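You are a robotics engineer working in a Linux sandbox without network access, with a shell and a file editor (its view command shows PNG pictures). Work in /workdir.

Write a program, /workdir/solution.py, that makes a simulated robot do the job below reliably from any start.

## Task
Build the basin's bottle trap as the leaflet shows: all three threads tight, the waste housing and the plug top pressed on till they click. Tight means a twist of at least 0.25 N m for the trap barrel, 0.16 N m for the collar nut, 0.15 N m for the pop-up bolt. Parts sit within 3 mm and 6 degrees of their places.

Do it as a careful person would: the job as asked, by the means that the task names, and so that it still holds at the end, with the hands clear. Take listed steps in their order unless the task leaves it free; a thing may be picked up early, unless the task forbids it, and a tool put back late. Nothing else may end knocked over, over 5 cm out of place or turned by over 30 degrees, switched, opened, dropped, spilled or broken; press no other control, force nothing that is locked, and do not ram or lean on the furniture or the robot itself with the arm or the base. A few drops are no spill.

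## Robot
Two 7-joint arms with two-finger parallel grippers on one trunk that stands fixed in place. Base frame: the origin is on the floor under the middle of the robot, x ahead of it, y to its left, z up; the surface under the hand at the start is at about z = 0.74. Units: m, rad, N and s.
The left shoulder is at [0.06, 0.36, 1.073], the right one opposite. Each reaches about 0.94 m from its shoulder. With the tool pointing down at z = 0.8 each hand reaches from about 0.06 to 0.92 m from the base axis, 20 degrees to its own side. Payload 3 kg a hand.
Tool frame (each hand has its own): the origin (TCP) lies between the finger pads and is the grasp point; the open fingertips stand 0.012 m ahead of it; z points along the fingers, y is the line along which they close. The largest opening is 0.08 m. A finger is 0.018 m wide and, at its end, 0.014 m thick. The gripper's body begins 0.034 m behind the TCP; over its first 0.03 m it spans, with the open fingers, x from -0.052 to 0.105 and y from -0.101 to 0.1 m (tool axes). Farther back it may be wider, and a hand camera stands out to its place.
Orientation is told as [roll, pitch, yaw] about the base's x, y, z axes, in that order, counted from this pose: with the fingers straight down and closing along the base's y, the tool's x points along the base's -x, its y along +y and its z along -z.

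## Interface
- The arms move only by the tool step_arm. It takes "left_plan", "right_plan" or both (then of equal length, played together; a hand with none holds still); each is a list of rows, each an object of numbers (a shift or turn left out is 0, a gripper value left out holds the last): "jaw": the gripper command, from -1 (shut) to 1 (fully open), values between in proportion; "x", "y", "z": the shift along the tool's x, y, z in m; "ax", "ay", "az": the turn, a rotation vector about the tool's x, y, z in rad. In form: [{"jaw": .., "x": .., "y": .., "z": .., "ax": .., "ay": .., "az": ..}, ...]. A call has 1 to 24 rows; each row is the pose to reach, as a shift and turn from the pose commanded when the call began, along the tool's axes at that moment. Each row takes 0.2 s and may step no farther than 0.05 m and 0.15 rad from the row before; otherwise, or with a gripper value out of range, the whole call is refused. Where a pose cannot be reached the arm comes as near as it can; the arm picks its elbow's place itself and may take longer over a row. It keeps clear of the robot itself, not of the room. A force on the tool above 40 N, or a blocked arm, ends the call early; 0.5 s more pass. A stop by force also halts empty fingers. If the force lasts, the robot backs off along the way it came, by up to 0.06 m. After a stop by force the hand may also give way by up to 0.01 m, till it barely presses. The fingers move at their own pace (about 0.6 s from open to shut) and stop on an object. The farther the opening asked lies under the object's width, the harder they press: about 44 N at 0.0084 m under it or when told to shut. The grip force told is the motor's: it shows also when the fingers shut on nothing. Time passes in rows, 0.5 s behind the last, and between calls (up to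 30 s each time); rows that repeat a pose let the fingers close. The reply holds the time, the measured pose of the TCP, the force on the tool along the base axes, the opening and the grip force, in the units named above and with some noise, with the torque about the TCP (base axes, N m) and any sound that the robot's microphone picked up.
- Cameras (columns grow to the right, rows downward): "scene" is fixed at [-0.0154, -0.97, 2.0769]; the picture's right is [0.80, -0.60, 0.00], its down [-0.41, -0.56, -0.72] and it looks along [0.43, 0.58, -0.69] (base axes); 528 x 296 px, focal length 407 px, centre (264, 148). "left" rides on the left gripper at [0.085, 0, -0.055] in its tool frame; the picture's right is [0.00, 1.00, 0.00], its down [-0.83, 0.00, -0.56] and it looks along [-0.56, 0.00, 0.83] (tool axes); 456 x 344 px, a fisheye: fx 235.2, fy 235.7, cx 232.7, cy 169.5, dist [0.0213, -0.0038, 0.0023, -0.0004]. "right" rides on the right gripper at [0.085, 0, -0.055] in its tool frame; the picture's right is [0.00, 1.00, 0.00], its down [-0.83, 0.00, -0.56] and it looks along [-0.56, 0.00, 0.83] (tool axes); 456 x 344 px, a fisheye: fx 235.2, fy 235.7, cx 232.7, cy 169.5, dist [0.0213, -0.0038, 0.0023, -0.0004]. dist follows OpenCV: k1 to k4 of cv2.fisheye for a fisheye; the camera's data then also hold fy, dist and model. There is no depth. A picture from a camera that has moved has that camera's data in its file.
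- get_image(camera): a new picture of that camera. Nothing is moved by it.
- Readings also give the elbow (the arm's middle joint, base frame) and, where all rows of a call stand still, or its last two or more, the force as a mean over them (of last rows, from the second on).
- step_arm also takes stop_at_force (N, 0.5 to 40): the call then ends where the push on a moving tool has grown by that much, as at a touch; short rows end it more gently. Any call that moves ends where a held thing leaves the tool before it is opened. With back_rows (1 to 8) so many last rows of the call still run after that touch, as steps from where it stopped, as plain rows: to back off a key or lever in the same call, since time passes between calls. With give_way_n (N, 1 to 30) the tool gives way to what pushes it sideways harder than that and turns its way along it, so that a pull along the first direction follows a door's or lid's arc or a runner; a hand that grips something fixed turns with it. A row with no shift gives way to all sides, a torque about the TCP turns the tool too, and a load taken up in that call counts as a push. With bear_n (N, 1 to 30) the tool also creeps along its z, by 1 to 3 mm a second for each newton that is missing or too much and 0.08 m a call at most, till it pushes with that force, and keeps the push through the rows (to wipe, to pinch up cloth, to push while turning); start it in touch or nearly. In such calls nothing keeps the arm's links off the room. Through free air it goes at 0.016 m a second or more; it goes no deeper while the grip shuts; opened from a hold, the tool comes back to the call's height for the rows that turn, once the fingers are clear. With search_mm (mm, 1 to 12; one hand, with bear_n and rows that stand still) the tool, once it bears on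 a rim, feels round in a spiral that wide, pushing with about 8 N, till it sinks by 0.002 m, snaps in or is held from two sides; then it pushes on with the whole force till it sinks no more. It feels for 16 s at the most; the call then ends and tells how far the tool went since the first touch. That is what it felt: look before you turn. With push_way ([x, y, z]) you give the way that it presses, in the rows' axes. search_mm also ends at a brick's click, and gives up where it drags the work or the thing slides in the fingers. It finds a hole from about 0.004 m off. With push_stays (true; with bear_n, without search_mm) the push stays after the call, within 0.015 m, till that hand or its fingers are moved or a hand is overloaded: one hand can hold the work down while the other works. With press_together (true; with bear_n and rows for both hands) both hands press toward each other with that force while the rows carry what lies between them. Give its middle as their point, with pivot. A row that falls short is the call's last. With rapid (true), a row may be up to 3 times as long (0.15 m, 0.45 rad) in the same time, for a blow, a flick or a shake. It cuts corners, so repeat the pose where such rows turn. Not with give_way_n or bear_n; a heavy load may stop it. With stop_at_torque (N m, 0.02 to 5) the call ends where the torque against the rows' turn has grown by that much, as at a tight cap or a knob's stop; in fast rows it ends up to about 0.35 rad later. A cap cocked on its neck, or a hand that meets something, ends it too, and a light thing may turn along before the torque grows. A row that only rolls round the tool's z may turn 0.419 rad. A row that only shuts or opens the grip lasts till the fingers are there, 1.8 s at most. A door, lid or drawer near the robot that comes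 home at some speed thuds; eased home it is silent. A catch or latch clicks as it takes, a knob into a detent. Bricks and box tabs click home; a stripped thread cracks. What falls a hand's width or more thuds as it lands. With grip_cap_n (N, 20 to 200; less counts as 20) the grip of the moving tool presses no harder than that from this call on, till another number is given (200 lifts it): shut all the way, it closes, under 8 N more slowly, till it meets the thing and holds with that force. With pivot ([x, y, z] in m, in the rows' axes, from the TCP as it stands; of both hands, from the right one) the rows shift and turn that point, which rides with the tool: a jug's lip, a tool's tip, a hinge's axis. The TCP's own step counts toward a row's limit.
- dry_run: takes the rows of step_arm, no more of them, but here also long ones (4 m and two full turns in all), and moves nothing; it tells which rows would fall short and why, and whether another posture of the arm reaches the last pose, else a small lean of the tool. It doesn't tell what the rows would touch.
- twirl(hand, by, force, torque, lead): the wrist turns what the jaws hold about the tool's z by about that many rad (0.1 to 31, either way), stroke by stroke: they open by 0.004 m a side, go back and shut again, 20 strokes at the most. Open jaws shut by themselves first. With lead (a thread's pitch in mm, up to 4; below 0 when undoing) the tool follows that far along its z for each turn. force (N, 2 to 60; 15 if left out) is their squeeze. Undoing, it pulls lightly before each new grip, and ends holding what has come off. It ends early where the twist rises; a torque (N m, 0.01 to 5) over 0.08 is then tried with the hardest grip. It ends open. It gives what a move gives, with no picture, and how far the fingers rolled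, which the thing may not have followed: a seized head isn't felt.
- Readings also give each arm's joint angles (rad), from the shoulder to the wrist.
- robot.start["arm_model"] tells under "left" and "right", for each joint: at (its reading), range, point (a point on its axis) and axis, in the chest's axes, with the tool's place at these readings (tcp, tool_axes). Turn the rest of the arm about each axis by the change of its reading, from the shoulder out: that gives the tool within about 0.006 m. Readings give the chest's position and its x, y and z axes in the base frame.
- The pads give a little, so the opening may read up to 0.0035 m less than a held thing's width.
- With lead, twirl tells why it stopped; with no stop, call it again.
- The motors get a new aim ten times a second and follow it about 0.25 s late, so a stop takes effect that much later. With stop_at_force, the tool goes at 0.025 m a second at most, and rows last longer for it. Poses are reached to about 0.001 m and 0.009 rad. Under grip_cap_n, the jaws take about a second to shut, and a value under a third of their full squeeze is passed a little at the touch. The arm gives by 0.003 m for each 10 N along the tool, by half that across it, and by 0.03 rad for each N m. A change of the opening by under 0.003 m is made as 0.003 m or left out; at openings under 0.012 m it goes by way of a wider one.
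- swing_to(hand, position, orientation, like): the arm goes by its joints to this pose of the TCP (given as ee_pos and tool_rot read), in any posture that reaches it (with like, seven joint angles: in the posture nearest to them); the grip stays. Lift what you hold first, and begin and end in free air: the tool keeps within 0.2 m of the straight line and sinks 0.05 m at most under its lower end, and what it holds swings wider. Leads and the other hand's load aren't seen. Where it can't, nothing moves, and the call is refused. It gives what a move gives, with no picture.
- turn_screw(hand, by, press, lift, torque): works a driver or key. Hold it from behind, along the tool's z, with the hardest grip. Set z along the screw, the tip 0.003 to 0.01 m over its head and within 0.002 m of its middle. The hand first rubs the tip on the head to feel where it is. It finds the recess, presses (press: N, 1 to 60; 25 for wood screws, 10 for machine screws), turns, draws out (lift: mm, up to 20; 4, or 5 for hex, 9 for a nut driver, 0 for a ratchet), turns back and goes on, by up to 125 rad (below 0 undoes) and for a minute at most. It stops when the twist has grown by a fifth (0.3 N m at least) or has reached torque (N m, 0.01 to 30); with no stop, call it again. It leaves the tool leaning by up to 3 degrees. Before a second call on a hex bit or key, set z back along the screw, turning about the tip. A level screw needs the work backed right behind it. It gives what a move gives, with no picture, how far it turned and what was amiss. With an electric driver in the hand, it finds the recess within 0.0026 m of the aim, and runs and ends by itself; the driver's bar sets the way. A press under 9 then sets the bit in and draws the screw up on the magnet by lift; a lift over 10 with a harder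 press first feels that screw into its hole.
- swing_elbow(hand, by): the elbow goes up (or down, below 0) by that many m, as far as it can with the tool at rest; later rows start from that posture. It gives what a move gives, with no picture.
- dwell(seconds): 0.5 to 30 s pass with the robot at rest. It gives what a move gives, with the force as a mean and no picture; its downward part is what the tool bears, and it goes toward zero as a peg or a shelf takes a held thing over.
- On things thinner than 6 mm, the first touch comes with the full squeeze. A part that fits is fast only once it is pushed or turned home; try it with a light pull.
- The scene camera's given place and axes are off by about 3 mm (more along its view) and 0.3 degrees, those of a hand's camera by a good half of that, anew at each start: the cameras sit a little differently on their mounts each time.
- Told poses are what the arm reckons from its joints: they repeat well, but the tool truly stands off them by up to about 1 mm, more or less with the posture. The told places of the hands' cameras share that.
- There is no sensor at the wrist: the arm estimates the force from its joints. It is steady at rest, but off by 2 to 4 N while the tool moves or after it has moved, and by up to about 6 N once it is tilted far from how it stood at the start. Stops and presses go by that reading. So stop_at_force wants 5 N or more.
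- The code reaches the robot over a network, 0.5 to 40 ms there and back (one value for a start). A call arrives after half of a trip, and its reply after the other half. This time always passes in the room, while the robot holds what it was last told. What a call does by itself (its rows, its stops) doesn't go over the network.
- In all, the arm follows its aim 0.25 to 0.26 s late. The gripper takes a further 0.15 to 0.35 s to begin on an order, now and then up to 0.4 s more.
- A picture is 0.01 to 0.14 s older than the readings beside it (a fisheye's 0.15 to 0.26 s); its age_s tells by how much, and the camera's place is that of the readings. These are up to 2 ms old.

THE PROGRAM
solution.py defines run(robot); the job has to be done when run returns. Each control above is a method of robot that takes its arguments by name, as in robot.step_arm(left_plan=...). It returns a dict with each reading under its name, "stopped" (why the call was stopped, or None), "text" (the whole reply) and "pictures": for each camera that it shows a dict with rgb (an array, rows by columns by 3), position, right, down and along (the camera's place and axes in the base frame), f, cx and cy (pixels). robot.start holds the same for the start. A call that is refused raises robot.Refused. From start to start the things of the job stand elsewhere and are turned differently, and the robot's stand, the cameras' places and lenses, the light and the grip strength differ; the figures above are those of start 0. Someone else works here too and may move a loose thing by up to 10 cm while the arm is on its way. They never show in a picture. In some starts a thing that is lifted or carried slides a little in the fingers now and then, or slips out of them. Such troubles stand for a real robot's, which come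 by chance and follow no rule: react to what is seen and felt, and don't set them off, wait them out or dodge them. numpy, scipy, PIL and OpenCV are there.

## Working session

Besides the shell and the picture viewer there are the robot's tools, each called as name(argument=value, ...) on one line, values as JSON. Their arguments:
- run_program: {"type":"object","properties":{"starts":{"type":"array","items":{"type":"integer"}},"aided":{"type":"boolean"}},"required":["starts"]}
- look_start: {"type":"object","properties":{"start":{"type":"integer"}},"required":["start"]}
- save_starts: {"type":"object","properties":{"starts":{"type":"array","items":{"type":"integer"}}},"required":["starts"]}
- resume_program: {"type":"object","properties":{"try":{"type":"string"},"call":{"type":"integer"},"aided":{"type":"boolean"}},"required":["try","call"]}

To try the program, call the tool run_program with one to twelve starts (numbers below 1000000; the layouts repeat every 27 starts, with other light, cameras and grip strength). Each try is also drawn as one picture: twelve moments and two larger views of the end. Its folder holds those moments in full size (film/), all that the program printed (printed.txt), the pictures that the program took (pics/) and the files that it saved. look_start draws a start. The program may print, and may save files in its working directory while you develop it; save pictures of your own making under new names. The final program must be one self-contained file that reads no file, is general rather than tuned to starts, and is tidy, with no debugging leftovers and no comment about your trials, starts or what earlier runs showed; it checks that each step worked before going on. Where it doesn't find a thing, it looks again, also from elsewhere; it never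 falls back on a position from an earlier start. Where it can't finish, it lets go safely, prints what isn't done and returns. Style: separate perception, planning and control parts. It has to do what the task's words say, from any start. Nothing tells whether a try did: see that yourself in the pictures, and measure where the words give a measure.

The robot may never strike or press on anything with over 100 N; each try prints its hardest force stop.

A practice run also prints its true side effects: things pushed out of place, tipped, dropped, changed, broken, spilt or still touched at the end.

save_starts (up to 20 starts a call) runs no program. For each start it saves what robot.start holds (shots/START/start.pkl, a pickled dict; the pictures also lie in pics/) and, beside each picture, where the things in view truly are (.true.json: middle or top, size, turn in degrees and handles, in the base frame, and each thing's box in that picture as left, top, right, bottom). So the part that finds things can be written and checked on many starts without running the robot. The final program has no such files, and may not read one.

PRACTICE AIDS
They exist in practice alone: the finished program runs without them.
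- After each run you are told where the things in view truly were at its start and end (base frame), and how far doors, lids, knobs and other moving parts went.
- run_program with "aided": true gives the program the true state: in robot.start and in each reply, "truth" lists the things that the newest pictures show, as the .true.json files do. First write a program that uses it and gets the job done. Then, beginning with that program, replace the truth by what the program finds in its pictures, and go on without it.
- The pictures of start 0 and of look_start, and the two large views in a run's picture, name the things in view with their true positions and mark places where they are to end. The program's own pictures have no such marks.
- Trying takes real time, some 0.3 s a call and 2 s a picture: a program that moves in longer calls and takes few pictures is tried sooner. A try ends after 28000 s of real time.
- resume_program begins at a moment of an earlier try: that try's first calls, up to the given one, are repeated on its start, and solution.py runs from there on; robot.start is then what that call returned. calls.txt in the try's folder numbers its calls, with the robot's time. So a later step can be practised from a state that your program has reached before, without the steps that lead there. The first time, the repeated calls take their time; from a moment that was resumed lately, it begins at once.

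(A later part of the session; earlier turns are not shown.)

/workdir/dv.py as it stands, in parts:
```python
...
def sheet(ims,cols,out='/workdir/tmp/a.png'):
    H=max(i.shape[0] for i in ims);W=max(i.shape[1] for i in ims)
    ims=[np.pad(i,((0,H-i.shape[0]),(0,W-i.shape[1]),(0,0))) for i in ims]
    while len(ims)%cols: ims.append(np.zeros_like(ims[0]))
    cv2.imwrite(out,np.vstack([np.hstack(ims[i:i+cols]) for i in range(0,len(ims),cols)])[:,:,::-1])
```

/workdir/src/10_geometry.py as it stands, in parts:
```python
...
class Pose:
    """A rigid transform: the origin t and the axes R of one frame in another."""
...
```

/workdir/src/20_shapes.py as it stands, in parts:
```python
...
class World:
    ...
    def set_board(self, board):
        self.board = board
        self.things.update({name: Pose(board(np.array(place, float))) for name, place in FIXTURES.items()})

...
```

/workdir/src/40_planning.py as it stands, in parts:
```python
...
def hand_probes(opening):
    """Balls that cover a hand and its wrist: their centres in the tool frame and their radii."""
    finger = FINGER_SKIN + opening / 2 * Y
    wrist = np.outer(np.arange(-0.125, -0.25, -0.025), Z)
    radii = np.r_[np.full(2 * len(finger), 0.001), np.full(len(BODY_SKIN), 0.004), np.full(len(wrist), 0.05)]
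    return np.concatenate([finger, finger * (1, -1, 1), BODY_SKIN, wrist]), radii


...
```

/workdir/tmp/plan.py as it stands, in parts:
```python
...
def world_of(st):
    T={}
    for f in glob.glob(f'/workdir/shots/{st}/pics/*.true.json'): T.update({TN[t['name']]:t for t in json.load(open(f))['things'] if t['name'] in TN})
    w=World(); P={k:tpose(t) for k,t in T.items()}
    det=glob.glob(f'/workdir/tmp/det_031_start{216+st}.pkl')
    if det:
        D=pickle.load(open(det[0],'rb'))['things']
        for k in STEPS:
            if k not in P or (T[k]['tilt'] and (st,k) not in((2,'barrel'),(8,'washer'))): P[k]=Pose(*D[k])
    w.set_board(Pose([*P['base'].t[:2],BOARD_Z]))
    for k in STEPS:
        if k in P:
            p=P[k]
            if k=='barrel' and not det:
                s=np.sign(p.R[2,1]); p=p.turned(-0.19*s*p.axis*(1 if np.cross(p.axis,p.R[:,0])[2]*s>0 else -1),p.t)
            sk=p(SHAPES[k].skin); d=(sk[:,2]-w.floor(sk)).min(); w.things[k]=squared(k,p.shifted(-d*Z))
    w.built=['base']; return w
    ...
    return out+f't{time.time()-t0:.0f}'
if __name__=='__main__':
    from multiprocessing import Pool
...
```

```bash
cd /workdir && for i in 12 13 14 15 16 17 18 19 20 21; do echo "--- e$i"; cat e$i.py; done | cut -c1-260
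```

```text
--- e12
import time
def run(robot):
    b=D(robot); h='left'; g='right'
    B0=np.array([0.74,0.02,0])
    b.rel(h,[0,0,0.02]); c=np.array([0.743,0.3605+0.016,0.7632])
    b.go(h,c+Z*0.012,yawR(0),jaw=W(0.014)); b.fine(h,c,yawR(0),step=0.004)
    b.jaw(h,0.0,grip_cap_n=20); b.S(h,[dict()]*2,'grip'); b.truth('tube washer',h)
    b.rel(h,[0,0,0.02]); b.st(h); b.truth('tube washer',h)
    b.over(h,B0+[0,0.0175,0],yawR(0),0.94); b.fine(h,B0+[0,0.0175,0.928],yawR(0),step=0.01); time.sleep(0.3); b.st(h); b.truth('tube washer',h); b.truth('dip tube')
    b.down(h,0.012,5,0.002); time.sleep(0.3); b.truth('tube washer',h)
    b.jaw(h,0.012); time.sleep(0.3); b.truth('tube washer',h); b.rel(h,[0,0,0.02]); b.truth('tube washer',h)
    b.dump()
--- e13
import time
def run(robot):
    b=D(robot); h='right'; g='left'
    B0=np.array([0.74,0.02,0])
    b.rel(g,[0,0,0.05]); b.go(g,[0.58,0.33,1.03],yawR(0),jaw=1.0)
    c=np.array([0.639,-0.113,0.770]); b.go(h,c+Z*0.15,yawR(0),jaw=W(0.065)); b.truth('collar nut',h); b.go(h,c+Z*0.02); b.fine(h,c,yawR(0),step=0.005)
    b.jaw(h,0,grip_cap_n=200); b.st(h,'grip'); b.rel(h,[0,0,0.19]); b.go(h,[0.7,-0.03,0.96],yawR(2.0)); b.go(h,B0+Z*0.96,yawR(3.8)); b.fine(h,B0+Z*0.935,yawR(3.8),step=0.01); b.truth('collar nut',h)
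    b.down(h,0.07,8,0.004); b.truth('collar nut',h)
    for j in range(4):
        for i in range(3):
            b.S(h,[dict(az=0.4*k) for k in (0,1,2,3,4)],'turn',bear_n=10); b.truth('collar nut',h); b.truth('trap barrel')
        F=b.last[h+'_contact_force'][2]; z=b.pose(h)[0][2]
        b.S(h,[dict(z=-F*0.0005)]*2,'unload')
        b.jaw(h,0.06)
        b.S(h,[dict(az=-0.4*k) for k in range(1,13)],'back')
        b.fine(h,B0+Z*(z+0.000),yawR(3.8)); b.jaw(h,0)
    b.dump()
--- e14
import time
def run(robot):
    b=D(robot); h='right'; g='left'
    B0=np.array([0.74,0.02,0])
    b.S(h,[dict(az=0.4*k) for k in range(1,14)],'spin'); t=b.truth('trap barrel',h)
    b.jaw(h,0.06); b.S(h,[dict(az=-0.4*k) for k in range(1,10)],'back'); b.fine(h,B0+Z*0.879,yawR(2.2)); b.jaw(h,0)
    o=hv(t['yaw']); gam=np.radians(10); R=Rzx(-o*np.cos(gam)-Z*np.sin(gam),Z); p=B0+Z*0.833+o*0.058
    b.go(g,[0.62,0.3,1.0],yawR(1.4),jaw=W(0.06)); b.st(g,'pre')
    b.go(g,p-R[:,2]*0.08+Z*0.03,R); b.st(g,'side'); b.truth('trap barrel',g)
    b.go(g,p-R[:,2]*0.04,R); b.go(g,p,R,step=0.01,stop_at_force=8); b.st(g,'in')
    b.jaw(g,0,grip_cap_n=200); b.S(g,[dict()]*3,'grip'); b.st(h,'top'); b.truth('trap barrel',g); b.truth('collar nut')
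    for i in range(6):
        b.S(h,[dict(az=0.03)]*3,'turn'); b.st(g,'   side')
    b.truth('trap barrel',g); b.truth('collar nut'); b.pic('scene','both')
    b.S(h,[dict(az=-0.1)]*3,'relax')
    b.jaw(g,0.06); b.jaw(h,0.06); b.go(g,p-R[:,2]*0.08+Z*0.03,R); b.go(g,[0.62,0.3,1.0],yawR(1.4))
    b.rel(h,[0,0,0.07])
    c=np.array([0.775,-0.067,0.778]); b.go(h,c+Z*0.18,yawR(1.57),jaw=W(0.072)); b.go(h,c+Z*0.04); b.truth('waste housing',h); b.st(h,'above housing')
    b.dump()
--- e15
import time
def run(robot):
    b=D(robot); h='right'; g='left'
    B0=np.array([0.74,0.02,0])
    c=np.array([0.775,-0.067,0.778]); b.fine(h,c,yawR(1.57),step=0.01); b.jaw(h,0); b.st(h,'grip')
    b.rel(h,[0,0,0.19]); b.go(h,B0+Z*0.965,yawR(0.5)); b.fine(h,B0+Z*0.948,yawR(0.5),step=0.01); b.truth('waste housing',h)
    b.down(h,0.03,6,0.002); b.truth('waste housing',h); print(b.o['text'])
    for i in range(12):
        b.S(h,[dict(z=0.001),dict(z=0.002),dict(z=0.002),dict(z=0.002)],'push'); 
        if i%3==2: b.truth('waste housing',h)
        if b.last[h+'_contact_force'][2]>34: break
    b.truth('waste housing',h); b.truth('dip tube')
    b.dump()
--- e16
import time
def run(robot):
    b=D(robot); h='right'; g='left'
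    B0=np.array([0.7405,0.02,0])
    b.S(h,[dict(z=-0.009),dict(z=-0.017),dict(z=-0.017)],'unload'); b.jaw(h,0.072); b.rel(h,[0,0,0.05]); 
    c=np.array([0.672,-0.205-0.025,0.7715]); b.go(h,[c[0],c[1],0.97],yawR(0)); b.go(h,c+Z*0.02,jaw=W(0.016)); b.truth('waste gasket',h); b.fine(h,c,yawR(0),step=0.004)
    b.jaw(h,0,grip_cap_n=20); b.S(h,[dict()]*2,'grip'); w=b.last[h+'_width']; off=0.029-w/2-0.0003
    b.rel(h,[0,0,0.21]); b.truth('waste gasket',h); p=B0+[0,-off,0]; b.go(h,p+Z*0.97); b.fine(h,p+Z*0.954,yawR(0),step=0.01); b.st(h); b.truth('waste gasket',h); b.truth('waste housing')
    b.down(h,0.012,5,0.002); b.truth('waste gasket',h); b.jaw(h,0.013); b.rel(h,[0,0,0.03]); b.truth('waste gasket',h)
    c=np.array([0.789,-0.172,0.7645]); b.go(h,[c[0],c[1],0.97],yawR(1.57),jaw=W(0.074)); b.go(h,c+Z*0.025); b.truth('strainer flange',h); b.fine(h,c,yawR(1.57),step=0.005)
    b.jaw(h,0,grip_cap_n=200); b.st(h,'grip'); b.truth('strainer flange',h); b.rel(h,[0,0,0.215]); b.go(h,B0+Z*0.975,yawR(0.5)); b.fine(h,B0+Z*0.96,yawR(0.5),step=0.01); b.truth('strainer flange',h)
    b.down(h,0.03,6,0.002); b.truth('strainer flange',h); b.jaw(h,0.074); b.rel(h,[0,0,0.04]); b.truth('strainer flange',h)
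    b.go(h,[0.72,-0.28,0.98],yawR(0)); b.look(h,[0.69,-0.305,0.76],0.13,Rcam([0.2,0,-1],[1,0,0]),'bolt'); b.truth('pop-up bolt')
    b.dump()
--- e17
import time
def run(robot):
    b=D(robot); h='right'; g='left'
    B0=np.array([0.7405,0.02,0])
    c=np.array([0.705,-0.311,0.7615])+hv(186)*0.008; R=yawR(np.radians(6))
    b.go(h,c+Z*0.04,R,jaw=W(0.034)); b.fine(h,c,R,step=0.005,stop_at_force=8); b.jaw(h,0); b.st(h,'grip'); b.truth('pop-up bolt',h)
    b.rel(h,[0,0,0.1]); b.truth('pop-up bolt',h); b.go(h,[0.68,-0.2,1.0],yawR(-1.4))
    R=Rzx(hv(75),Z); p=B0-hv(75)*0.0025
    b.go(h,p+Z*1.0,R); b.fine(h,p+Z*0.985,R,step=0.01); b.st(h,'over'); b.truth('pop-up bolt',h); b.truth('strainer flange')
    b.down(h,0.04,6,0.002); b.truth('pop-up bolt',h)
    b.jaw(h,0.04); b.truth('pop-up bolt',h); b.go(h,b.pose(h)[0]-R[:,2]*0.06+Z*0.02); b.truth('pop-up bolt',h)
    b.go(h,[0.70,-0.1,1.04],yawR(-1.3)); b.go(h,B0+Z*1.02,yawR(0)); b.truth('pop-up bolt',h)
    b.dump()
--- e18
import time
def run(robot):
    b=D(robot); h='right'; g='left'
    def tr(c=h):
        b.truth('pop-up bolt',c); b.truth('waste housing'); b.truth('dip tube')
    b.jaw(h,0.034); b.S(h,[dict(z=-0.003)]); b.jaw(h,0)
    for j in range(2):
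        b.S(h,[dict(z=0.006)]*2,'press')
        for i in range(4):
            b.S(h,[dict(az=0.4*k,z=0.00125*0.4*k/6.283) for k in (1,2,3)],'turn',stop_at_torque=0.25); 
            s=b.o['stopped']
            tr()
            t=[t for t in b.last['truth'] if t['name']=='waste housing'][0]
            if s or abs(t['yaw']-14)>15: b.st(g,'side'); b.dump(); return
        z=b.pose(h)[0][2]
        b.S(h,[dict(z=-0.006)]*2,'unload')
        b.jaw(h,0.034); b.S(h,[dict(az=-0.4*k) for k in range(1,13)],'back'); b.jaw(h,0)
    b.dump()
--- e19
import time
def run(robot):
    b=D(robot); h='right'; g='left'
    B0=np.array([0.7405,0.0203,0])
    def tr(c=h):
        b.truth('pop-up bolt',c); b.truth('waste housing')
    b.S(h,[dict(z=-0.006)]*2,'unload'); b.jaw(h,0.034); b.fine(h,B0+Z*0.9565,yawR(2.1)); b.jaw(h,0)
    b.jaw(g,0.06); p,R=b.pose(g); b.go(g,p-R[:,2]*0.04)
    o=hv(108); gam=np.radians(-5); R=Rzx(-o*np.cos(gam)-Z*np.sin(gam),Z); p=B0+Z*0.917+o*0.006
    b.go(g,p-R[:,2]*0.09,R,jaw=1.0); b.st(g,'pre'); b.go(g,p,R,step=0.01,stop_at_force=8); b.st(g,'in'); b.jaw(g,0); b.S(g,[dict()]*3,'hold'); b.st(h,'top'); tr(g)
    for i in range(8):
        b.S(h,[dict(az=0.025)]*3,'turn'); b.st(g,'   side')
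    tr(g)
    b.jaw(h,0.034); b.jaw(g,0.08); b.go(g,p-R[:,2]*0.09); b.go(g,[0.62,0.3,1.0],yawR(1.4)); b.rel(h,[0,0,0.06])
    c=np.array([0.81,-0.326,0.7635]); b.go(h,[c[0],c[1],1.0],yawR(0),jaw=W(0.075)); b.go(h,c+Z*0.025); b.truth('plug top',h); b.fine(h,c,yawR(0),step=0.005); b.jaw(h,0); b.st(h,'grip'); b.truth('plug top',h)
    b.rel(h,[0,0,0.245]); b.go(h,B0+Z*1.005); b.fine(h,B0+Z*0.992,yawR(0),step=0.01); b.truth('plug top',h); b.truth('pop-up bolt')
    b.down(h,0.03,6,0.002); b.truth('plug top',h)
    for i in range(10):
        b.S(h,[dict(z=0.001),dict(z=0.002),dict(z=0.002),dict(z=0.002)],'push'); 
        if 'snap' in b.o['text'] or 'click' in b.o['text']: break
    b.truth('plug top',h); b.truth('pop-up bolt')
    b.dump()
--- e20
import time
def run(robot):
    b=D(robot); h='right'; g='left'
    def tr(c=h):
        b.truth('pop-up bolt',c); b.truth('waste housing')
    for i in range(14):
        b.upd(robot.step_arm(right_plan=[dict(az=0.05)]*3)); L=b.last
        print(i,L['right_tool_rot'][2],L['right_wrist_torque'][2],L['left_wrist_torque'][2],L['right_finger_force'],L['right_width'],'heard' in b.o['text'] and b.o['text'][-60:])
        if i%4==1: tr(g)
    for i in range(3):
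        b.call('dwell',seconds=0.5); L=b.last; print(L['right_wrist_torque'],L['left_wrist_torque'])
    print(b.o['text'])
    b.jaw(h,0.034)
    for i in range(3):
        b.call('dwell',seconds=0.5); L=b.last; print(L['right_wrist_torque'],L['left_wrist_torque'])
--- e21
import time
def both(b,pl,Rl,pr,Rr):
    while True:
        a=b.rows('left',pl,Rl,1.0); c=b.rows('right',pr,Rr,1.0); n=max(len(a),len(c)); a+=[a[-1]]*(n-len(a)); c+=[c[-1]]*(n-len(c))
        b.upd(b.r.step_arm(left_plan=a[:24],right_plan=c[:24]))
        if n<=24: return
def run(robot):
    b=D(robot)
    for c in ('left','right'): b.saved.append(dict(name='start',cam=c,pic=robot.start['pictures'][c],truth=robot.start.get('truth'),read={k:v for k,v in b.last.items() if k not in('pictures','truth','arm_model')}))
    R=Rcam([np.sin(0.28),0,-np.cos(0.28)],[1,0,0]); T={}
    for yl,yr in ((0.36,-0.10),(0.13,-0.33)):
        both(b,np.array([0.66,yl,1.02])-R@CAMP,R,np.array([0.66,yr,1.02])-R@CAMP,R); time.sleep(0.3)
        for h in ('left','right'):
            b.pic(h,'survey'); T.update({t['name']:t for t in b.last['truth']})
    both(b,[0.55,0.35,1.0],yawR(0),[0.55,-0.35,1.0],yawR(0))
    G={'hair sieve':(0.060,0.03),'dip tube':(0.086,0.046),'collar nut':(0.018,0.064),'waste housing':(0.030,0.07),'strainer flange':(0.0165,0.072),'plug top':(0.0155,0.072)}
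    n=0
    for name,(gz,op) in G.items():
        t=T.get(name)
        if not t or t['tilt']>2: continue
        c=np.array(t['centre']); h='left' if name in('hair sieve','dip tube') else 'right'; sh=np.array([0.06,0.36 if h=='left' else -0.36])
        if np.linalg.norm(c[:2]-sh)>0.79: continue
        others=[np.array(u['centre'][:2]) for k,u in T.items() if k!=name and 'board' not in k and 'leaflet' not in k and u['centre'][2]>0.74]
        def clear(y): return min(np.linalg.norm(o-c[:2]-s*hv(y+90)[:2]) for o in others for s in (-0.045,0.045))
        y=max((-60,-30,0,30,60),key=clear)
        if clear(y)<0.055: continue
        tb=T.get('dip tube')
        if name!='dip tube' and tb and np.linalg.norm(np.array(tb['centre'][:2])-c[:2])<0.135: continue
        R=yawR(np.radians(y)); c[2]=t['foot_top_z'][0]+gz
        b.over(h,c,R,0.92); b.go(h,c+Z*0.05,R,jaw=W(op)); time.sleep(0.3); b.pic(h,'pre '+name); u=[u for u in b.last['truth'] if u['name']==name]
        if not u or np.linalg.norm(np.array(u[0]['centre'])-t['centre'])>0.003: print('MOVED',name,t['centre'],u and u[0]['centre']); b.rel(h,[0,0,0.1]); b.go(h,[0.55,sh[1],1.0],yawR(0)); continue
        b.go(h,c+Z*0.012,R); b.go(h,c,R,step=0.005,stop_at_force=8); b.jaw(h,0); out=[]; lost=False
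        for k,d in enumerate(([0,0,0],[0,0,0.04],[0,0,0.16],[-0.1,0,0.16],[0,0,0.16])):
            if k: b.go(h,c+d,R)
            o=b.o; time.sleep(0.3); b.pic(h,f'held{k} '+name); u=[u for u in b.last['truth'] if u['name']==name]; p,Q=b.pose(h)
            out.append((np.round(Q.T@(np.array(u[0]['centre'])-p)*1000).astype(int).tolist(),u[0]['tilt'],b.last[h+'_width']) if u else None)
            if o['stopped'] or 'heard' in o['text']: out.append(o['text'].split('chest axes')[1][40:300])
            if b.last[h+'_width']<0.003: lost=True; break
        print(name,'g',b.last[h+'_finger_force'],*out,u[0] if lost and u else '')
        if not lost: b.go(h,c+Z*0.015,R); b.rel(h,[0,0,-0.02],step=0.005,stop_at_force=6); b.jaw(h,op)
        b.go(h,[c[0],c[1],0.93]); b.go(h,[0.55,sh[1],1.0],yawR(0)); n+=1
        if n>=3: break
    b.dump()
```

```bash
cd /workdir && python - <<'E'
s=open('tmp/plan.py').read()
s=s.replace("    w.set_board(Pose([*P['base'].t[:2],BOARD_Z]))","    if 'base' not in P: P['base']=Pose([*P['holder'].t[:2],BOARD_Z])\n    w.set_board(Pose([*P['base'].t[:2],BOARD_Z]))")
s=s.replace("if __name__==","""def plot(w,tools=(),sc=1000,label=''):
    im=np.full((int(0.4*sc),int(0.9*sc),3),255,np.uint8); c=w.board.t
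    def px(p): return np.c_[(c[1]+0.45-p[:,1])*sc,(c[0]+0.2-p[:,0])*sc].astype(int)
    cv2.polylines(im,[px(w.board(np.array([[a*BOARD_HALF[0],b*BOARD_HALF[1],0] for a,b in((1,1),(1,-1),(-1,-1),(-1,1))])))],True,(0,0,0))
    for n,p in w.things.items():
        for u in px(p(SHAPES[n].skin)): cv2.circle(im,tuple(int(a) for a in u),1,(120,120,120),-1)
        cv2.putText(im,n+(f' {np.degrees(p.tilt):.0f}' if p.tilt>0.03 else ''),tuple(int(a) for a in px(p.t[None])[0]),0,0.45,(255,0,0),1)
    for t,o in tools:
        for u in px(t(hand_probes(o)[0])): cv2.circle(im,tuple(int(a) for a in u),1,(0,0,255),-1)
    cv2.putText(im,label,(5,20),0,0.7,(0,0,0),2); return im
if __name__==""")
open('tmp/plan.py','w').write(s)
E
python tmp/plan.py $(seq 17 26)
cat > tmp/p2.py <<'E'
import sys; sys.path.insert(0,'/workdir/tmp')
from plan import *
sheet([plot(world_of(int(s)),label=s) for s in sys.argv[1:]],2)
E
python tmp/p2.py 2 13 3 8 9 0 4 14
```

```text
multiprocessing.pool.RemoteTraceback: 
"""
Traceback (most recent call last):
  File "/workdir/tmp/plan.py", line 23, in one
    start=pickle.load(open(f'/workdir/shots/{st}/start.pkl','rb')); pl=Planner(start); w=world_of(st); out=f'{st:2d} {w.board.t[:2]} '; t0=time.time()
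                                                                                         ~~~~~~~~^^^^
  File "/workdir/tmp/plan.py", line 13, in world_of
    if 'base' not in P: P['base']=Pose([*P['holder'].t[:2],BOARD_Z])
                                         ~^^^^^^^^^^
KeyError: 'holder'
"""

The above exception was the direct cause of the following exception:

Traceback (most recent call last):
  File "/workdir/tmp/plan.py", line 52, in <module>
    for o in p.imap(one,[int(a) for a in sys.argv[1:]]): print(o,flush=True)
             ~~~~~~^^^^^^^^^^^^^^^^^^^^^^^^^^^^^^^^^^^^
KeyError: 'holder'
```

View /workdir/tmp/a.png

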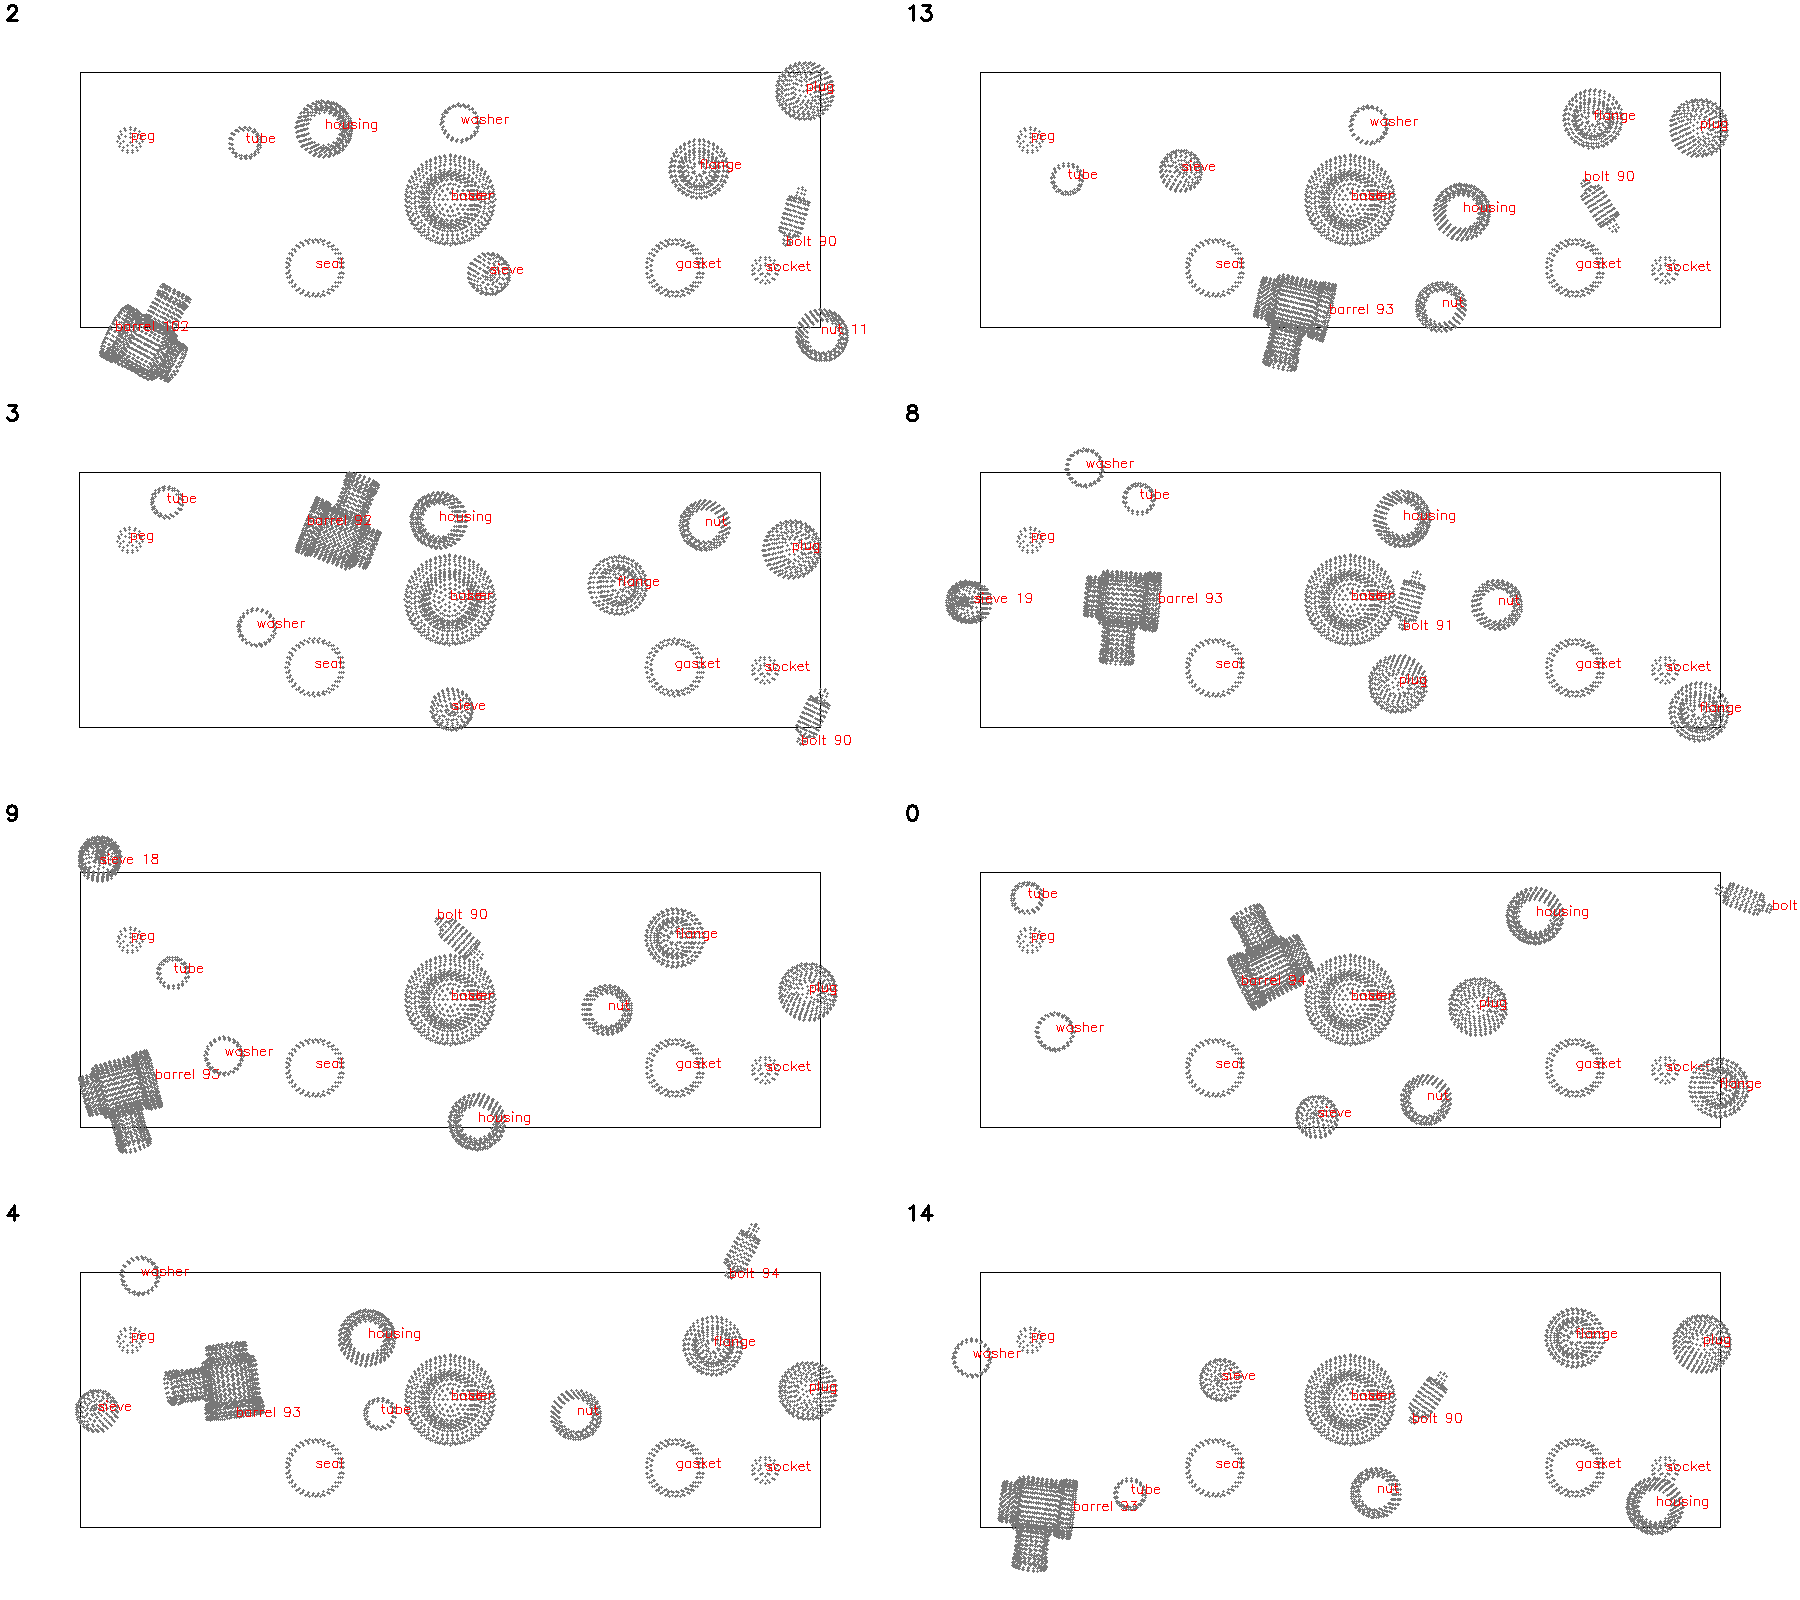

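```bash
cd /workdir && for i in 7 8 9 10 11; do echo "--- e$i"; cat e$i.py; done | cut -c1-250; for r in 016 017 018; do echo "== $r"; grep -v TRUTH runs/${r}_start7/printed.txt | cut -c1-200 | head -32; done
```

```text
--- e7
def run(robot):
    b=D(robot); h='left'
    b.go('right',[0.5,-0.35,1.05],yawR(0))
    B0=np.array([0.74,0.02,0])
    c=np.array([0.637,0.0,0])
    b.over(h,c,yawR(0),0.88); b.jaw(h,0.03)
    c=np.array(b.truth('hair sieve',h)['centre'])
    b.fine(h,[c[0],c[1],0.808],yawR(0)); b.jaw(h,0.0); b.st(h,'grip')
    b.over(h,B0,yawR(0),0.88); b.fine(h,[B0[0],B0[1],0.870],yawR(0))
    b.down(h,0.065,step=0.005); b.jaw(h,0.012); b.rel(h,[0,0,0.03])
    c=np.array([0.672,0.155+0.0272,0.759])
    b.over(h,c,yawR(0),0.83); b.go(h,[c[0],c[1],0.785],jaw=W(0.014)); b.fine(h,[c[0],c[1],0.7708],yawR(0),step=0.005)
    b.jaw(h,0.0,grip_cap_n=20); b.st(h,f'grip')
    b.over(h,B0+[0,0.0272,0],yawR(0),0.84); b.fine(h,[B0[0],B0[1]+0.0272,0.823],yawR(0),step=0.01)
    b.down(h,0.012,5,0.002); b.jaw(h,0.012); b.rel(h,[0,0,0.04]); b.truth('base seal',h); b.truth('hair sieve')
    # barrel
    a=hv(63)*np.cos(0.05)-Z*np.sin(0.05); g=np.radians(25); up=Z*np.cos(0.05)+hv(63)*np.sin(0.05)
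    R=Rzx(-up*np.cos(g)-a*np.sin(g),a); mid=np.array([0.635,0.3605,0.776]); p=mid+a*0.0375
    b.go(h,[0.68,0.2,0.92],yawR(-1.0),jaw=W(0.06)); b.go(h,p-R[:,2]*0.1,R); b.truth('trap barrel',h)
    b.go(h,p-R[:,2]*0.03,R); b.go(h,p,R,step=0.005,stop_at_force=8); b.st(h,'at'); b.pic(h,'at')
    b.jaw(h,0,grip_cap_n=200); b.st(h,'grip'); b.truth('trap barrel',h)
    b.rel(h,[0,0,0.14]); b.truth('trap barrel',h)
    R2=Rzx(hv(0)*np.cos(g)-Z*np.sin(g),Z); q=np.array([0.70,0.28,0.748+0.0735])
    b.go(h,q+Z*0.08,R2); b.st(h,'turned'); b.truth('trap barrel',h); b.go(h,q+Z*0.01,R2)
    b.down(h,0.02,5,0.002); b.truth('trap barrel',h); b.jaw(h,0.06); b.truth('trap barrel',h)
    b.go(h,b.pose(h)[0]-R2[:,2]*0.05+Z*0.02); b.go(h,[0.68,0.28,0.92],yawR(0)); b.truth('trap barrel',h)
    b.dump()
--- e8
def run(robot):
    b=D(robot); h='left'
    b.go(h,[0.69,0.28,0.90],yawR(0),jaw=W(0.06))
    c=np.array([0.700,0.280,0.8195])
    b.go(h,c+Z*0.03,yawR(-0.3)); b.fine(h,c,yawR(-0.3),step=0.01); b.jaw(h,0,grip_cap_n=200); b.st(h,'grip'); b.truth('trap barrel',h)
    B0=np.array([0.74,0.02,0])
    b.over(h,B0,yawR(0),0.91); b.fine(h,B0+Z*0.885,yawR(0),step=0.01); b.truth('trap barrel',h)
    b.down(h,0.025,8,0.002); b.truth('trap barrel',h); b.truth('trap base'); b.truth('base seal')
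    for i in range(3):
        b.call('twirl',hand=h,by=3.0,force=30,lead=3.0,torque=0.3); b.st(h,'twirl'); b.truth('trap barrel',h); b.truth('trap base')
    b.dump()
--- e9
def run(robot):
    b=D(robot); h='left'
    B0=np.array([0.74,0.02,0])
    def tr():
        b.truth('trap barrel',h); b.truth('trap base'); 
    for j in range(1):
        F=b.last[h+'_contact_force'][2]; z=b.pose(h)[0][2]
        b.S(h,[dict(z=-F*0.0005)]*2,'unload')
        b.jaw(h,0.052); b.st(h,'open')
        b.S(h,[dict(az=-0.4*k) for k in range(1,13)],'back')
        b.fine(h,B0+Z*(z+0.000),yawR(1.2)); b.jaw(h,0)
        for i in range(8):
            b.S(h,[dict(az=0.3*k) for k in (0,1,2)],'turn',bear_n=12); tr()
    b.truth('base seal')
    b.dump()
--- e10
def run(robot):
    b=D(robot); h='left'; g='right'
    B0=np.array([0.74,0.02,0])
    def tr():
        b.truth('trap barrel',g); b.truth('trap base'); 
    F=b.last[h+'_contact_force'][2]; z=b.pose(h)[0][2]
    b.S(h,[dict(z=-F*0.0005)]*2,'unload')
    b.jaw(h,0.052)
    b.S(h,[dict(az=-0.4*k) for k in range(1,11)],'back')
    b.fine(h,B0+Z*0.868,yawR(0.5)); b.jaw(h,0)
    b.go(h,B0+Z*0.948,step=0.015); b.st(h,'lifted')
    gam=np.radians(8); R=Rzx(hv(75)*np.cos(gam)-Z*np.sin(gam),Z); p=B0+Z*0.850-hv(75)*0.005
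    b.go(g,[0.62,-0.25,1.0],yawR(-1.4),jaw=1.0); b.st(g,'pre')
    b.go(g,p-R[:,2]*0.08+Z*0.03,R); b.st(g,'side'); tr()
    b.go(g,p-R[:,2]*0.06,R); b.go(g,p,R,step=0.01,stop_at_force=8); b.st(g,'in'); tr()
    b.jaw(g,0); b.st(g,'grip'); b.st(h,'left'); tr()
    for i in range(12):
        b.S(h,[dict(az=0.1)]*5,'turn'); b.st(g,'   R'); tr()
    b.dump()
--- e11
def run(robot):
    b=D(robot); h='left'; g='right'
    B0=np.array([0.74,0.02,0])
    b.jaw(g,0.08); p,R=b.pose(g); b.go(g,p-R[:,2]*0.08); b.go(g,[0.55,-0.3,1.03],yawR(-1.4))
    b.fine(h,B0+Z*0.900,step=0.015); b.down(h,0.04,6,0.004); b.truth('trap base',h); b.jaw(h,0.055); b.rel(h,[0,0,0.05])
    c=np.array([0.774,0.129,0.834]); b.over(h,c,yawR(0),0.92); b.go(h,c+Z*0.04,jaw=W(0.05)); b.truth('dip tube',h)
    b.fine(h,c,yawR(0),step=0.01); b.jaw(h,0); b.st(h,'grip')
    b.over(h,B0,yawR(0),0.975); b.fine(h,B0+Z*0.960,yawR(0),step=0.01); b.truth('dip tube',h); b.truth('trap barrel')
    b.down(h,0.1,6,0.005); b.truth('dip tube',h)
    b.down(h,0.02,12,0.003); b.truth('dip tube',h)
    b.jaw(h,0.05); b.rel(h,[0,0,0.05]); b.truth('dip tube',h)
    c=np.array([0.743,0.36,0.7612]); b.over(h,c,yawR(0),0.96); b.go(h,c+Z*0.02); b.truth('tube washer',h); b.fine(h,c,yawR(0),step=0.005)
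    b.st(h,'at washer'); b.pic(h,'open')
    b.dump()
== 016
[8] down t=191.1 p=[0.7402 0.0202 0.8684] r=[-0.004 0.0 0.4] F=[-0.5 0.8 1.2] T=[-0.03 0.15 0.15] w=0.0392 g=28.3 stopped in row 10 (left hand): FORCE
[19] grip t=202.3 p=[0.7742 0.1285 0.834] r=[-0.002 -0.009 0.003] F=[1.0 0.1 0.0] T=[0.04 0.24 0.1] w=0.0319 g=28.8
[27] down t=212.5 p=[0.7396 0.0191 0.8959] r=[0.007 -0.005 -0.005] F=[0.9 -0.7 1.5] T=[0.09 0.2 0.19] w=0.0319 g=28.9 stopped in row 15 (left hand): FORCE
[29] down t=213.9 p=[0.7401 0.019 0.8959] r=[0.007 -0.005 -0.005] F=[0.4 -0.1 1.1] T=[0.03 0.11 0.18] w=0.0319 g=28.8 stopped in row 4 (left hand): FORCE
[41] at washer t=225.6 p=[0.7428 0.3605 0.7619] r=[0.005 0.003 0.002] F=[-1.8 -0.2 0.5] T=[0.0 -0.11 0.12] w=0.0497 g=0.0
== 017
[1] grip 0.0375 t=226.5 p=[0.7429 0.3607 0.7618] r=[0.005 0.004 0.002] F=[-1.7 -0.4 0.7] T=[0.01 -0.09 0.13] w=0.0282 g=0.7
[0.039, 0.039, 0.007]
STOP stopped in row 2 (left hand): the force on the tool passed its limit at 46 N (the readings are from after the stop); the commanded pose is now the mea
[10] grip 0.036 t=234.1 p=[0.7445 0.3604 0.7671] r=[0.014 0.0 0.005] F=[-0.6 -0.1 1.8] T=[0.04 0.01 0.06] w=0.0361 g=0.5
[0.039, 0.039, 0.007]
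STOP stopped in row 2 (left hand): the force on the tool passed its limit at 44 N (the readings are from after the stop); the commanded pose is now the mea
[19] grip 0.034 t=242.5 p=[0.7442 0.3604 0.7671] r=[0.007 -0.003 0.005] F=[0.6 0.5 1.0] T=[0.02 0.23 0.05] w=0.0341 g=0.5
[0.039, 0.039, 0.007]
[28] grip 0.031 t=250.5 p=[0.745 0.3603 0.7672] r=[0.014 -0.005 0.004] F=[0.0 0.0 0.8] T=[0.0 -0.01 0.1] w=0.031 g=0.5
[0.039, 0.039, 0.007]
STOP stopped in row 2 (left hand): the force on the tool passed its limit at 43 N (the readings are from after the stop); the commanded pose is now the mea
== 018
[6] grip 0.036 t=231.0 p=[0.7429 0.3604 0.7608] r=[0.0 -0.004 0.002] F=[-1.5 0.2 1.0] T=[0.02 -0.01 0.11] w=0.0361 g=0.7
[8] up t=232.1 p=[0.7427 0.3603 0.7727] r=[0.0 -0.004 0.002] F=[-1.6 -0.1 -0.4] T=[0.09 -0.08 0.14] w=0.0359 g=0.2
[0.039, 0.039, 0.007]
[17] grip 0.034 t=239.5 p=[0.7429 0.361 0.7609] r=[0.0 -0.002 0.002] F=[-1.3 -0.2 2.1] T=[0.12 0.12 0.13] w=0.0339 g=0.6
[19] up t=240.6 p=[0.7424 0.3608 0.7729] r=[0.0 -0.003 0.002] F=[-0.8 -0.3 -0.8] T=[0.21 0.13 0.04] w=0.0339 g=0.1
[0.039, 0.039, 0.007]
[25] grip 0.031 t=245.8 p=[0.7434 0.3609 0.761] r=[-0.001 0.005 0.002] F=[-0.7 0.4 0.3] T=[0.02 0.12 0.14] w=0.0312 g=1.4
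[27] up t=246.9 p=[0.7436 0.3607 0.7723] r=[-0.002 0.007 0.002] F=[-1.0 1.7 -1.1] T=[-0.12 0.02 0.19] w=0.0308 g=0.0
[0.039, 0.039, 0.007]
[36] grip 0.026 t=254.0 p=[0.7435 0.3611 0.761] r=[0.0 -0.003 0.002] F=[-1.0 0.8 2.9] T=[0.09 0.09 0.05] w=0.0262 g=1.8
[38] up t=255.1 p=[0.7433 0.3609 0.7726] r=[0.0 -0.003 0.002] F=[0.7 -0.1 0.0] T=[0.13 0.14 0.06] w=0.0257 g=0.1
[0.039, 0.039, 0.007]
```

```bash
cd /workdir && for r in 013 014 015; do echo "== $r $(grep -o 'twirl\|lifted\|bear_n=12' runs/${r}_start7/solution.py | sort -u | tr '\n' ' ')"; cat runs/${r}_start7/printed.txt | sed 's/TRUTH trap //; s/tilt.*//' | cut -c1-170 | head -30; done; cat runs/031_start216/log.txt | tail -12 | cut -c1-300
```

```text
== 013 bear_n=12 
[1] unload t=89.4 p=[0.7405 0.0196 0.8711] r=[0.002 0.004 2.684] F=[-0.6 0.9 10.9] T=[-0.18 0.14 0.25] w=0.0394 g=29.1
[2] open t=91.2 p=[0.7405 0.0199 0.8712] r=[0.003 0.004 2.684] F=[-0.1 1.3 0.9] T=[-0.11 0.16 0.25] w=0.0524 g=0.1
[3] back t=94.1 p=[0.7404 0.0208 0.8709] r=[0.0 0.002 1.216] F=[1.0 2.0 8.5] T=[0.08 0.44 0.1] w=0.0524 g=0.2
[9] turn t=100.2 p=[0.742 0.0197 0.8718] r=[-0.007 -0.002 0.007] F=[1.8 -0.5 11.5] T=[0.07 0.3 0.0] w=0.0394 g=29.2
   barrel [0.756, 0.025, 0.837] yaw 17.0 
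   base [0.74, 0.019, 0.776] yaw -82.0 
[11] turn t=101.8 p=[0.7409 0.0174 0.8712] r=[0.0 -0.011 -1.197] F=[-1.0 -1.6 14.5] T=[0.08 0.31 0.05] w=0.0394 g=29.3
   barrel [0.75, 0.007, 0.836] yaw -52.0 
   base [0.74, 0.019, 0.776] yaw -83.0 
[13] turn t=103.3 p=[0.7401 0.0181 0.871] r=[-0.002 -0.004 -2.4] F=[-4.6 -1.0 10.8] T=[0.28 0.14 0.03] w=0.0394 g=29.2
   barrel [0.733, 0.005, 0.836] yaw -121.0 
   base [0.741, 0.02, 0.776] yaw -84.0 
[15] turn t=104.9 p=[0.7405 0.0193 0.8708] r=[0.007 0.005 2.686] F=[-1.8 3.5 13.2] T=[-0.06 0.07 0.09] w=0.0394 g=28.9
   barrel [0.725, 0.021, 0.836] yaw 170.0 
   base [0.741, 0.019, 0.777] yaw -85.0 
[17] unload t=105.8 p=[0.7406 0.0194 0.8709] r=[0.007 0.002 2.688] F=[-0.5 2.6 6.5] T=[-0.08 0.1 0.06] w=0.0394 g=29.1
[18] open t=107.3 p=[0.7404 0.0192 0.8709] r=[0.007 0.002 2.688] F=[1.0 1.9 0.9] T=[-0.1 0.21 0.07] w=0.0524 g=0.1
[19] back t=110.2 p=[0.7402 0.0195 0.8679] r=[-0.003 0.003 1.206] F=[-0.4 0.4 1.1] T=[-0.02 0.08 0.14] w=0.0524 g=0.0
[25] turn t=116.2 p=[0.7411 0.0196 0.8706] r=[0.002 -0.002 0.005] F=[-0.1 0.1 13.3] T=[0.19 0.11 0.17] w=0.0389 g=28.4
   barrel [0.736, 0.037, 0.835] yaw 105.0 
   base [0.74, 0.02, 0.776] yaw -83.0 
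[27] turn t=117.7 p=[0.7412 0.019 0.8705] r=[0.002 0.002 -1.196] F=[0.6 0.1 10.8] T=[-0.16 0.17 0.16] w=0.0389 g=29.0
   barrel [0.755, 0.03, 0.834] yaw 37.0 
   base [0.741, 0.02, 0.776] yaw -84.0 
[29] turn t=119.2 p=[0.7407 0.0192 0.87] r=[0.004 0.0 -2.395] F=[0.0 0.3 12.5] T=[0.17 0.4 0.16] w=0.0389 g=29.6
   barrel [0.755, 0.011, 0.834] yaw -32.0 
   base [0.741, 0.02, 0.776] yaw -84.0 
[31] turn t=120.8 p=[0.741 0.0192 0.8699] r=[0.0 -0.002 2.686] F=[-2.0 0.0 14.1] T=[0.0 0.13 0.15] w=0.0389 g=28.5
   barrel [0.738, 0.003, 0.834] yaw -101.0 
   base [0.741, 0.02, 0.776] yaw -85.0 
== 014 bear_n=12 
[1] unload t=137.9 p=[0.7407 0.0196 0.869] r=[0.004 -0.007 2.69] F=[-0.4 -1.8 4.5] T=[0.02 0.1 0.07] w=0.0392 g=28.6
[2] open t=139.0 p=[0.74 0.0197 0.8671] r=[0.004 -0.007 2.691] F=[-0.6 -1.5 0.6] T=[0.16 0.15 0.1] w=0.0521 g=0.1
[3] back t=141.9 p=[0.7395 0.0201 0.8673] r=[0.007 0.005 1.209] F=[1.8 0.1 1.3] T=[-0.02 0.41 0.04] w=0.0521 g=0.0
[9] turn t=146.9 p=[0.7409 0.0197 0.8681] r=[0.002 -0.005 0.597] F=[0.1 1.3 12.1] T=[-0.1 0.52 0.05] w=0.0389 g=28.8
   barrel [0.753, 0.008, 0.832] yaw -43.0 
   base [0.741, 0.02, 0.776] yaw -85.0 
[11] turn t=148.0 p=[0.7412 0.0194 0.8679] r=[0.002 -0.009 0.0] F=[-0.3 0.0 11.5] T=[0.22 0.35 0.12] w=0.0389 g=29.3
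   barrel [0.744, 0.003, 0.832] yaw -78.0 
   base [0.741, 0.02, 0.776] yaw -86.0 
[13] turn t=149.2 p=[0.7412 0.0189 0.8676] r=[0.003 -0.007 -0.602] F=[0.3 -0.7 12.0] T=[0.01 0.05 0.14] w=0.0389 g=29.2
   barrel [0.734, 0.004, 0.832] yaw -112.0 
   base [0.741, 0.02, 0.776] yaw -86.0 
[15] turn t=150.3 p=[0.7407 0.0184 0.8674] r=[0.007 -0.001 -1.203] F=[-0.5 -2.7 12.2] T=[0.27 0.33 0.07] w=0.0389 g=29.3
   barrel [0.726, 0.01, 0.832] yaw -147.0 
   base [0.741, 0.019, 0.776] yaw -86.0 
[17] turn t=151.4 p=[0.7407 0.019 0.8673] r=[0.007 -0.002 -1.803] F=[-2.8 0.1 12.7] T=[0.0 0.31 0.12] w=0.0389 g=29.1
   barrel [0.723, 0.02, 0.831] yaw 179.0 
   base [0.741, 0.02, 0.776] yaw -86.0 
[19] turn t=152.6 p=[0.7411 0.0193 0.8672] r=[0.005 0.0 -2.403] F=[-3.2 -1.4 9.5] T=[0.28 -0.14 0.05] w=0.0389 g=28.6
   barrel [0.727, 0.03, 0.831] yaw 145.0 
   base [0.741, 0.02, 0.776] yaw -87.0 
[21] turn t=153.7 p=[0.7412 0.0186 0.867] r=[-0.002 0.004 -3.007] F=[-1.1 1.3 13.1] T=[-0.1 0.3 0.04] w=0.0389 g=29.3
   barrel [0.736, 0.035, 0.831] yaw 110.0 
   base [0.741, 0.02, 0.776] yaw -87.0 
[23] turn t=154.8 p=[0.7406 0.0188 0.8669] r=[-0.003 0.004 2.691] F=[-1.3 1.0 12.1] T=[-0.14 0.38 0.31] w=0.0389 g=29.3
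   barrel [0.745, 0.036, 0.831] yaw 77.0 
   base [0.741, 0.02, 0.776] yaw -96.0 
   TRUTH base seal [0.741, 0.019, 0.793] yaw -102.0 
== 015 lifted 
[1] unload t=155.7 p=[0.7405 0.0195 0.867] r=[0.002 0.005 2.681] F=[0.3 -0.7 2.7] T=[0.0 0.29 0.12] w=0.0389 g=28.8
[3] back t=159.3 p=[0.7397 0.0202 0.865] r=[-0.002 -0.002 0.403] F=[-0.2 0.3 0.1] T=[0.04 -0.01 0.04] w=0.0519 g=0.0
[7] lifted t=164.8 p=[0.7402 0.0198 0.9478] r=[-0.001 0.002 0.497] F=[0.0 -0.4 -4.0] T=[0.1 0.21 0.14] w=0.0394 g=29.5
[8] pre t=167.9 p=[0.6201 -0.2499 1.0002] r=[0.002 -0.003 -1.4] F=[-2.8 0.0 0.5] T=[0.1 -0.27 0.01] w=0.0801 g=0.0
[9] side t=171.2 p=[0.7184 -0.0616 0.8917] r=[-0.026 1.433 -1.857] F=[-1.3 0.1 0.6] T=[-0.04 0.07 -0.06] w=0.0801 g=0.0
   barrel [0.744, 0.037, 0.91] yaw 76.0 
   base [0.74, 0.02, 0.855] yaw -96.0 
[12] in t=175.7 p=[0.7382 0.0146 0.8492] r=[0.047 1.428 -1.789] F=[-0.7 -1.2 0.2] T=[0.12 0.18 0.12] w=0.0801 g=0.0
   barrel [0.744, 0.037, 0.91] yaw 76.0 
   base [0.74, 0.02, 0.855] yaw -96.0 
[14] grip t=177.4 p=[0.7391 0.0149 0.8496] r=[0.049 1.428 -1.787] F=[-1.6 0.6 1.3] T=[-0.1 0.18 -0.15] w=0.0546 g=28.6
[14] left t=177.4 p=[0.7403 0.0199 0.9477] r=[-0.002 0.002 0.498] F=[-0.4 0.4 -2.1] T=[-0.08 0.09 0.16] w=0.0394 g=29.2
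   barrel [0.744, 0.037, 0.91] yaw 76.0 
   base [0.74, 0.02, 0.855] yaw -96.0 
[16] turn t=178.9 p=[0.7405 0.0198 0.9479] r=[-0.003 0.0 0.408] F=[-1.4 0.8 -2.2] T=[-0.08 0.07 0.46] w=0.0392 g=27.9
[16]    R t=178.9 p=[0.7392 0.0148 0.8497] r=[0.051 1.428 -1.794] F=[-1.7 0.8 -0.1] T=[0.21 0.07 -0.36] w=0.0546 g=29.1
   barrel [0.745, 0.037, 0.91] yaw 75.0 
   base [0.74, 0.02, 0.856] yaw -97.0 
[18] turn t=180.4 p=[0.7403 0.0199 0.948] r=[-0.005 -0.002 0.307] F=[1.2 0.2 -2.0] T=[-0.04 0.08 0.74] w=0.0389 g=27.4
[18]    R t=180.4 p=[0.7391 0.0149 0.8497] r=[0.071 1.428 -1.782] F=[-3.0 0.4 0.7] T=[0.13 -0.11 -0.63] w=0.0546 g=28.5
   barrel [0.745, 0.037, 0.911] yaw 75.0 
   base [0.74, 0.02, 0.856] yaw -97.0 
[20] turn t=181.9 p=[0.7402 0.0194 0.9479] r=[0.0 -0.002 0.204] F=[-1.0 1.6 -2.0] T=[-0.17 0.11 0.56] w=0.0392 g=29.1
[20]    R t=181.9 p=[0.7394 0.0147 0.8496] r=[0.037 1.428 -1.815] F=[-0.9 0.3 -0.1] T=[0.24 0.07 -0.59] w=0.0546 g=28.1
   barrel [0.745, 0.036, 0.91] yaw 75.0 
   base [0.741, 0.02, 0.855] yaw -97.0 
[22] turn t=183.4 p=[0.7403 0.0195 0.9479] r=[-0.003 -0.003 0.103] F=[-1.0 2.3 -1.6] T=[-0.08 0.07 0.38] w=0.0394 g=29.1
[22]    R t=183.4 p=[0.7393 0.0147 0.8495] r=[0.033 1.429 -1.815] F=[-0.8 0.1 0.6] T=[0.08 0.08 -0.42] w=0.0546 g=28.9
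   barrel [0.745, 0.037, 0.91] yaw 75.0 
   base [0.741, 0.02, 0.855] yaw -97.0 
0.14479541778564453 {'stopped': None, 'text': 'every row is in reach', 'every row is in reach': '', 'truth': [{'name': 'hair sieve', 'centre': [0.623, 0.103, 0.777], 'size': [0.042, 0.042, 0.058], 'yaw': -169.0, 'tilt': 0, 'foot_top_z': [0.748, 0.806]}, {'name': 'base seal', 'centre': [0.672, 0.205,
0.25643086433410645 {'stopped': None, 'text': 'left hand would fall short: row 1, 2 (row 1: the arm is stretched; short by 0.241 m and 0.0 rad; no clear posture reaches the last pose from here)', 'left hand would fall short': 'row 1, 2 (row 1: the arm is stretched; short by 0.241 m and 0.0 rad; no c
0.06130218505859375 {'stopped': None, 'text': 'every row is in reach', 'every row is in reach': '', 'truth': [{'name': 'hair sieve', 'centre': [0.623, 0.103, 0.777], 'size': [0.042, 0.042, 0.058], 'yaw': -169.0, 'tilt': 0, 'foot_top_z': [0.748, 0.806]}, {'name': 'base seal', 'centre': [0.672, 0.205,
0.3587503433227539 {'stopped': None, 'text': 'left hand would fall short: row 1 (row 1: joint 2, 7 at its end (1 is at the shoulder); short by 0.001 m and 1.257 rad; another posture of the arm reaches the last pose)', 'left hand would fall short': 'row 1 (row 1: joint 2, 7 at its end (1 is at the sh
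```

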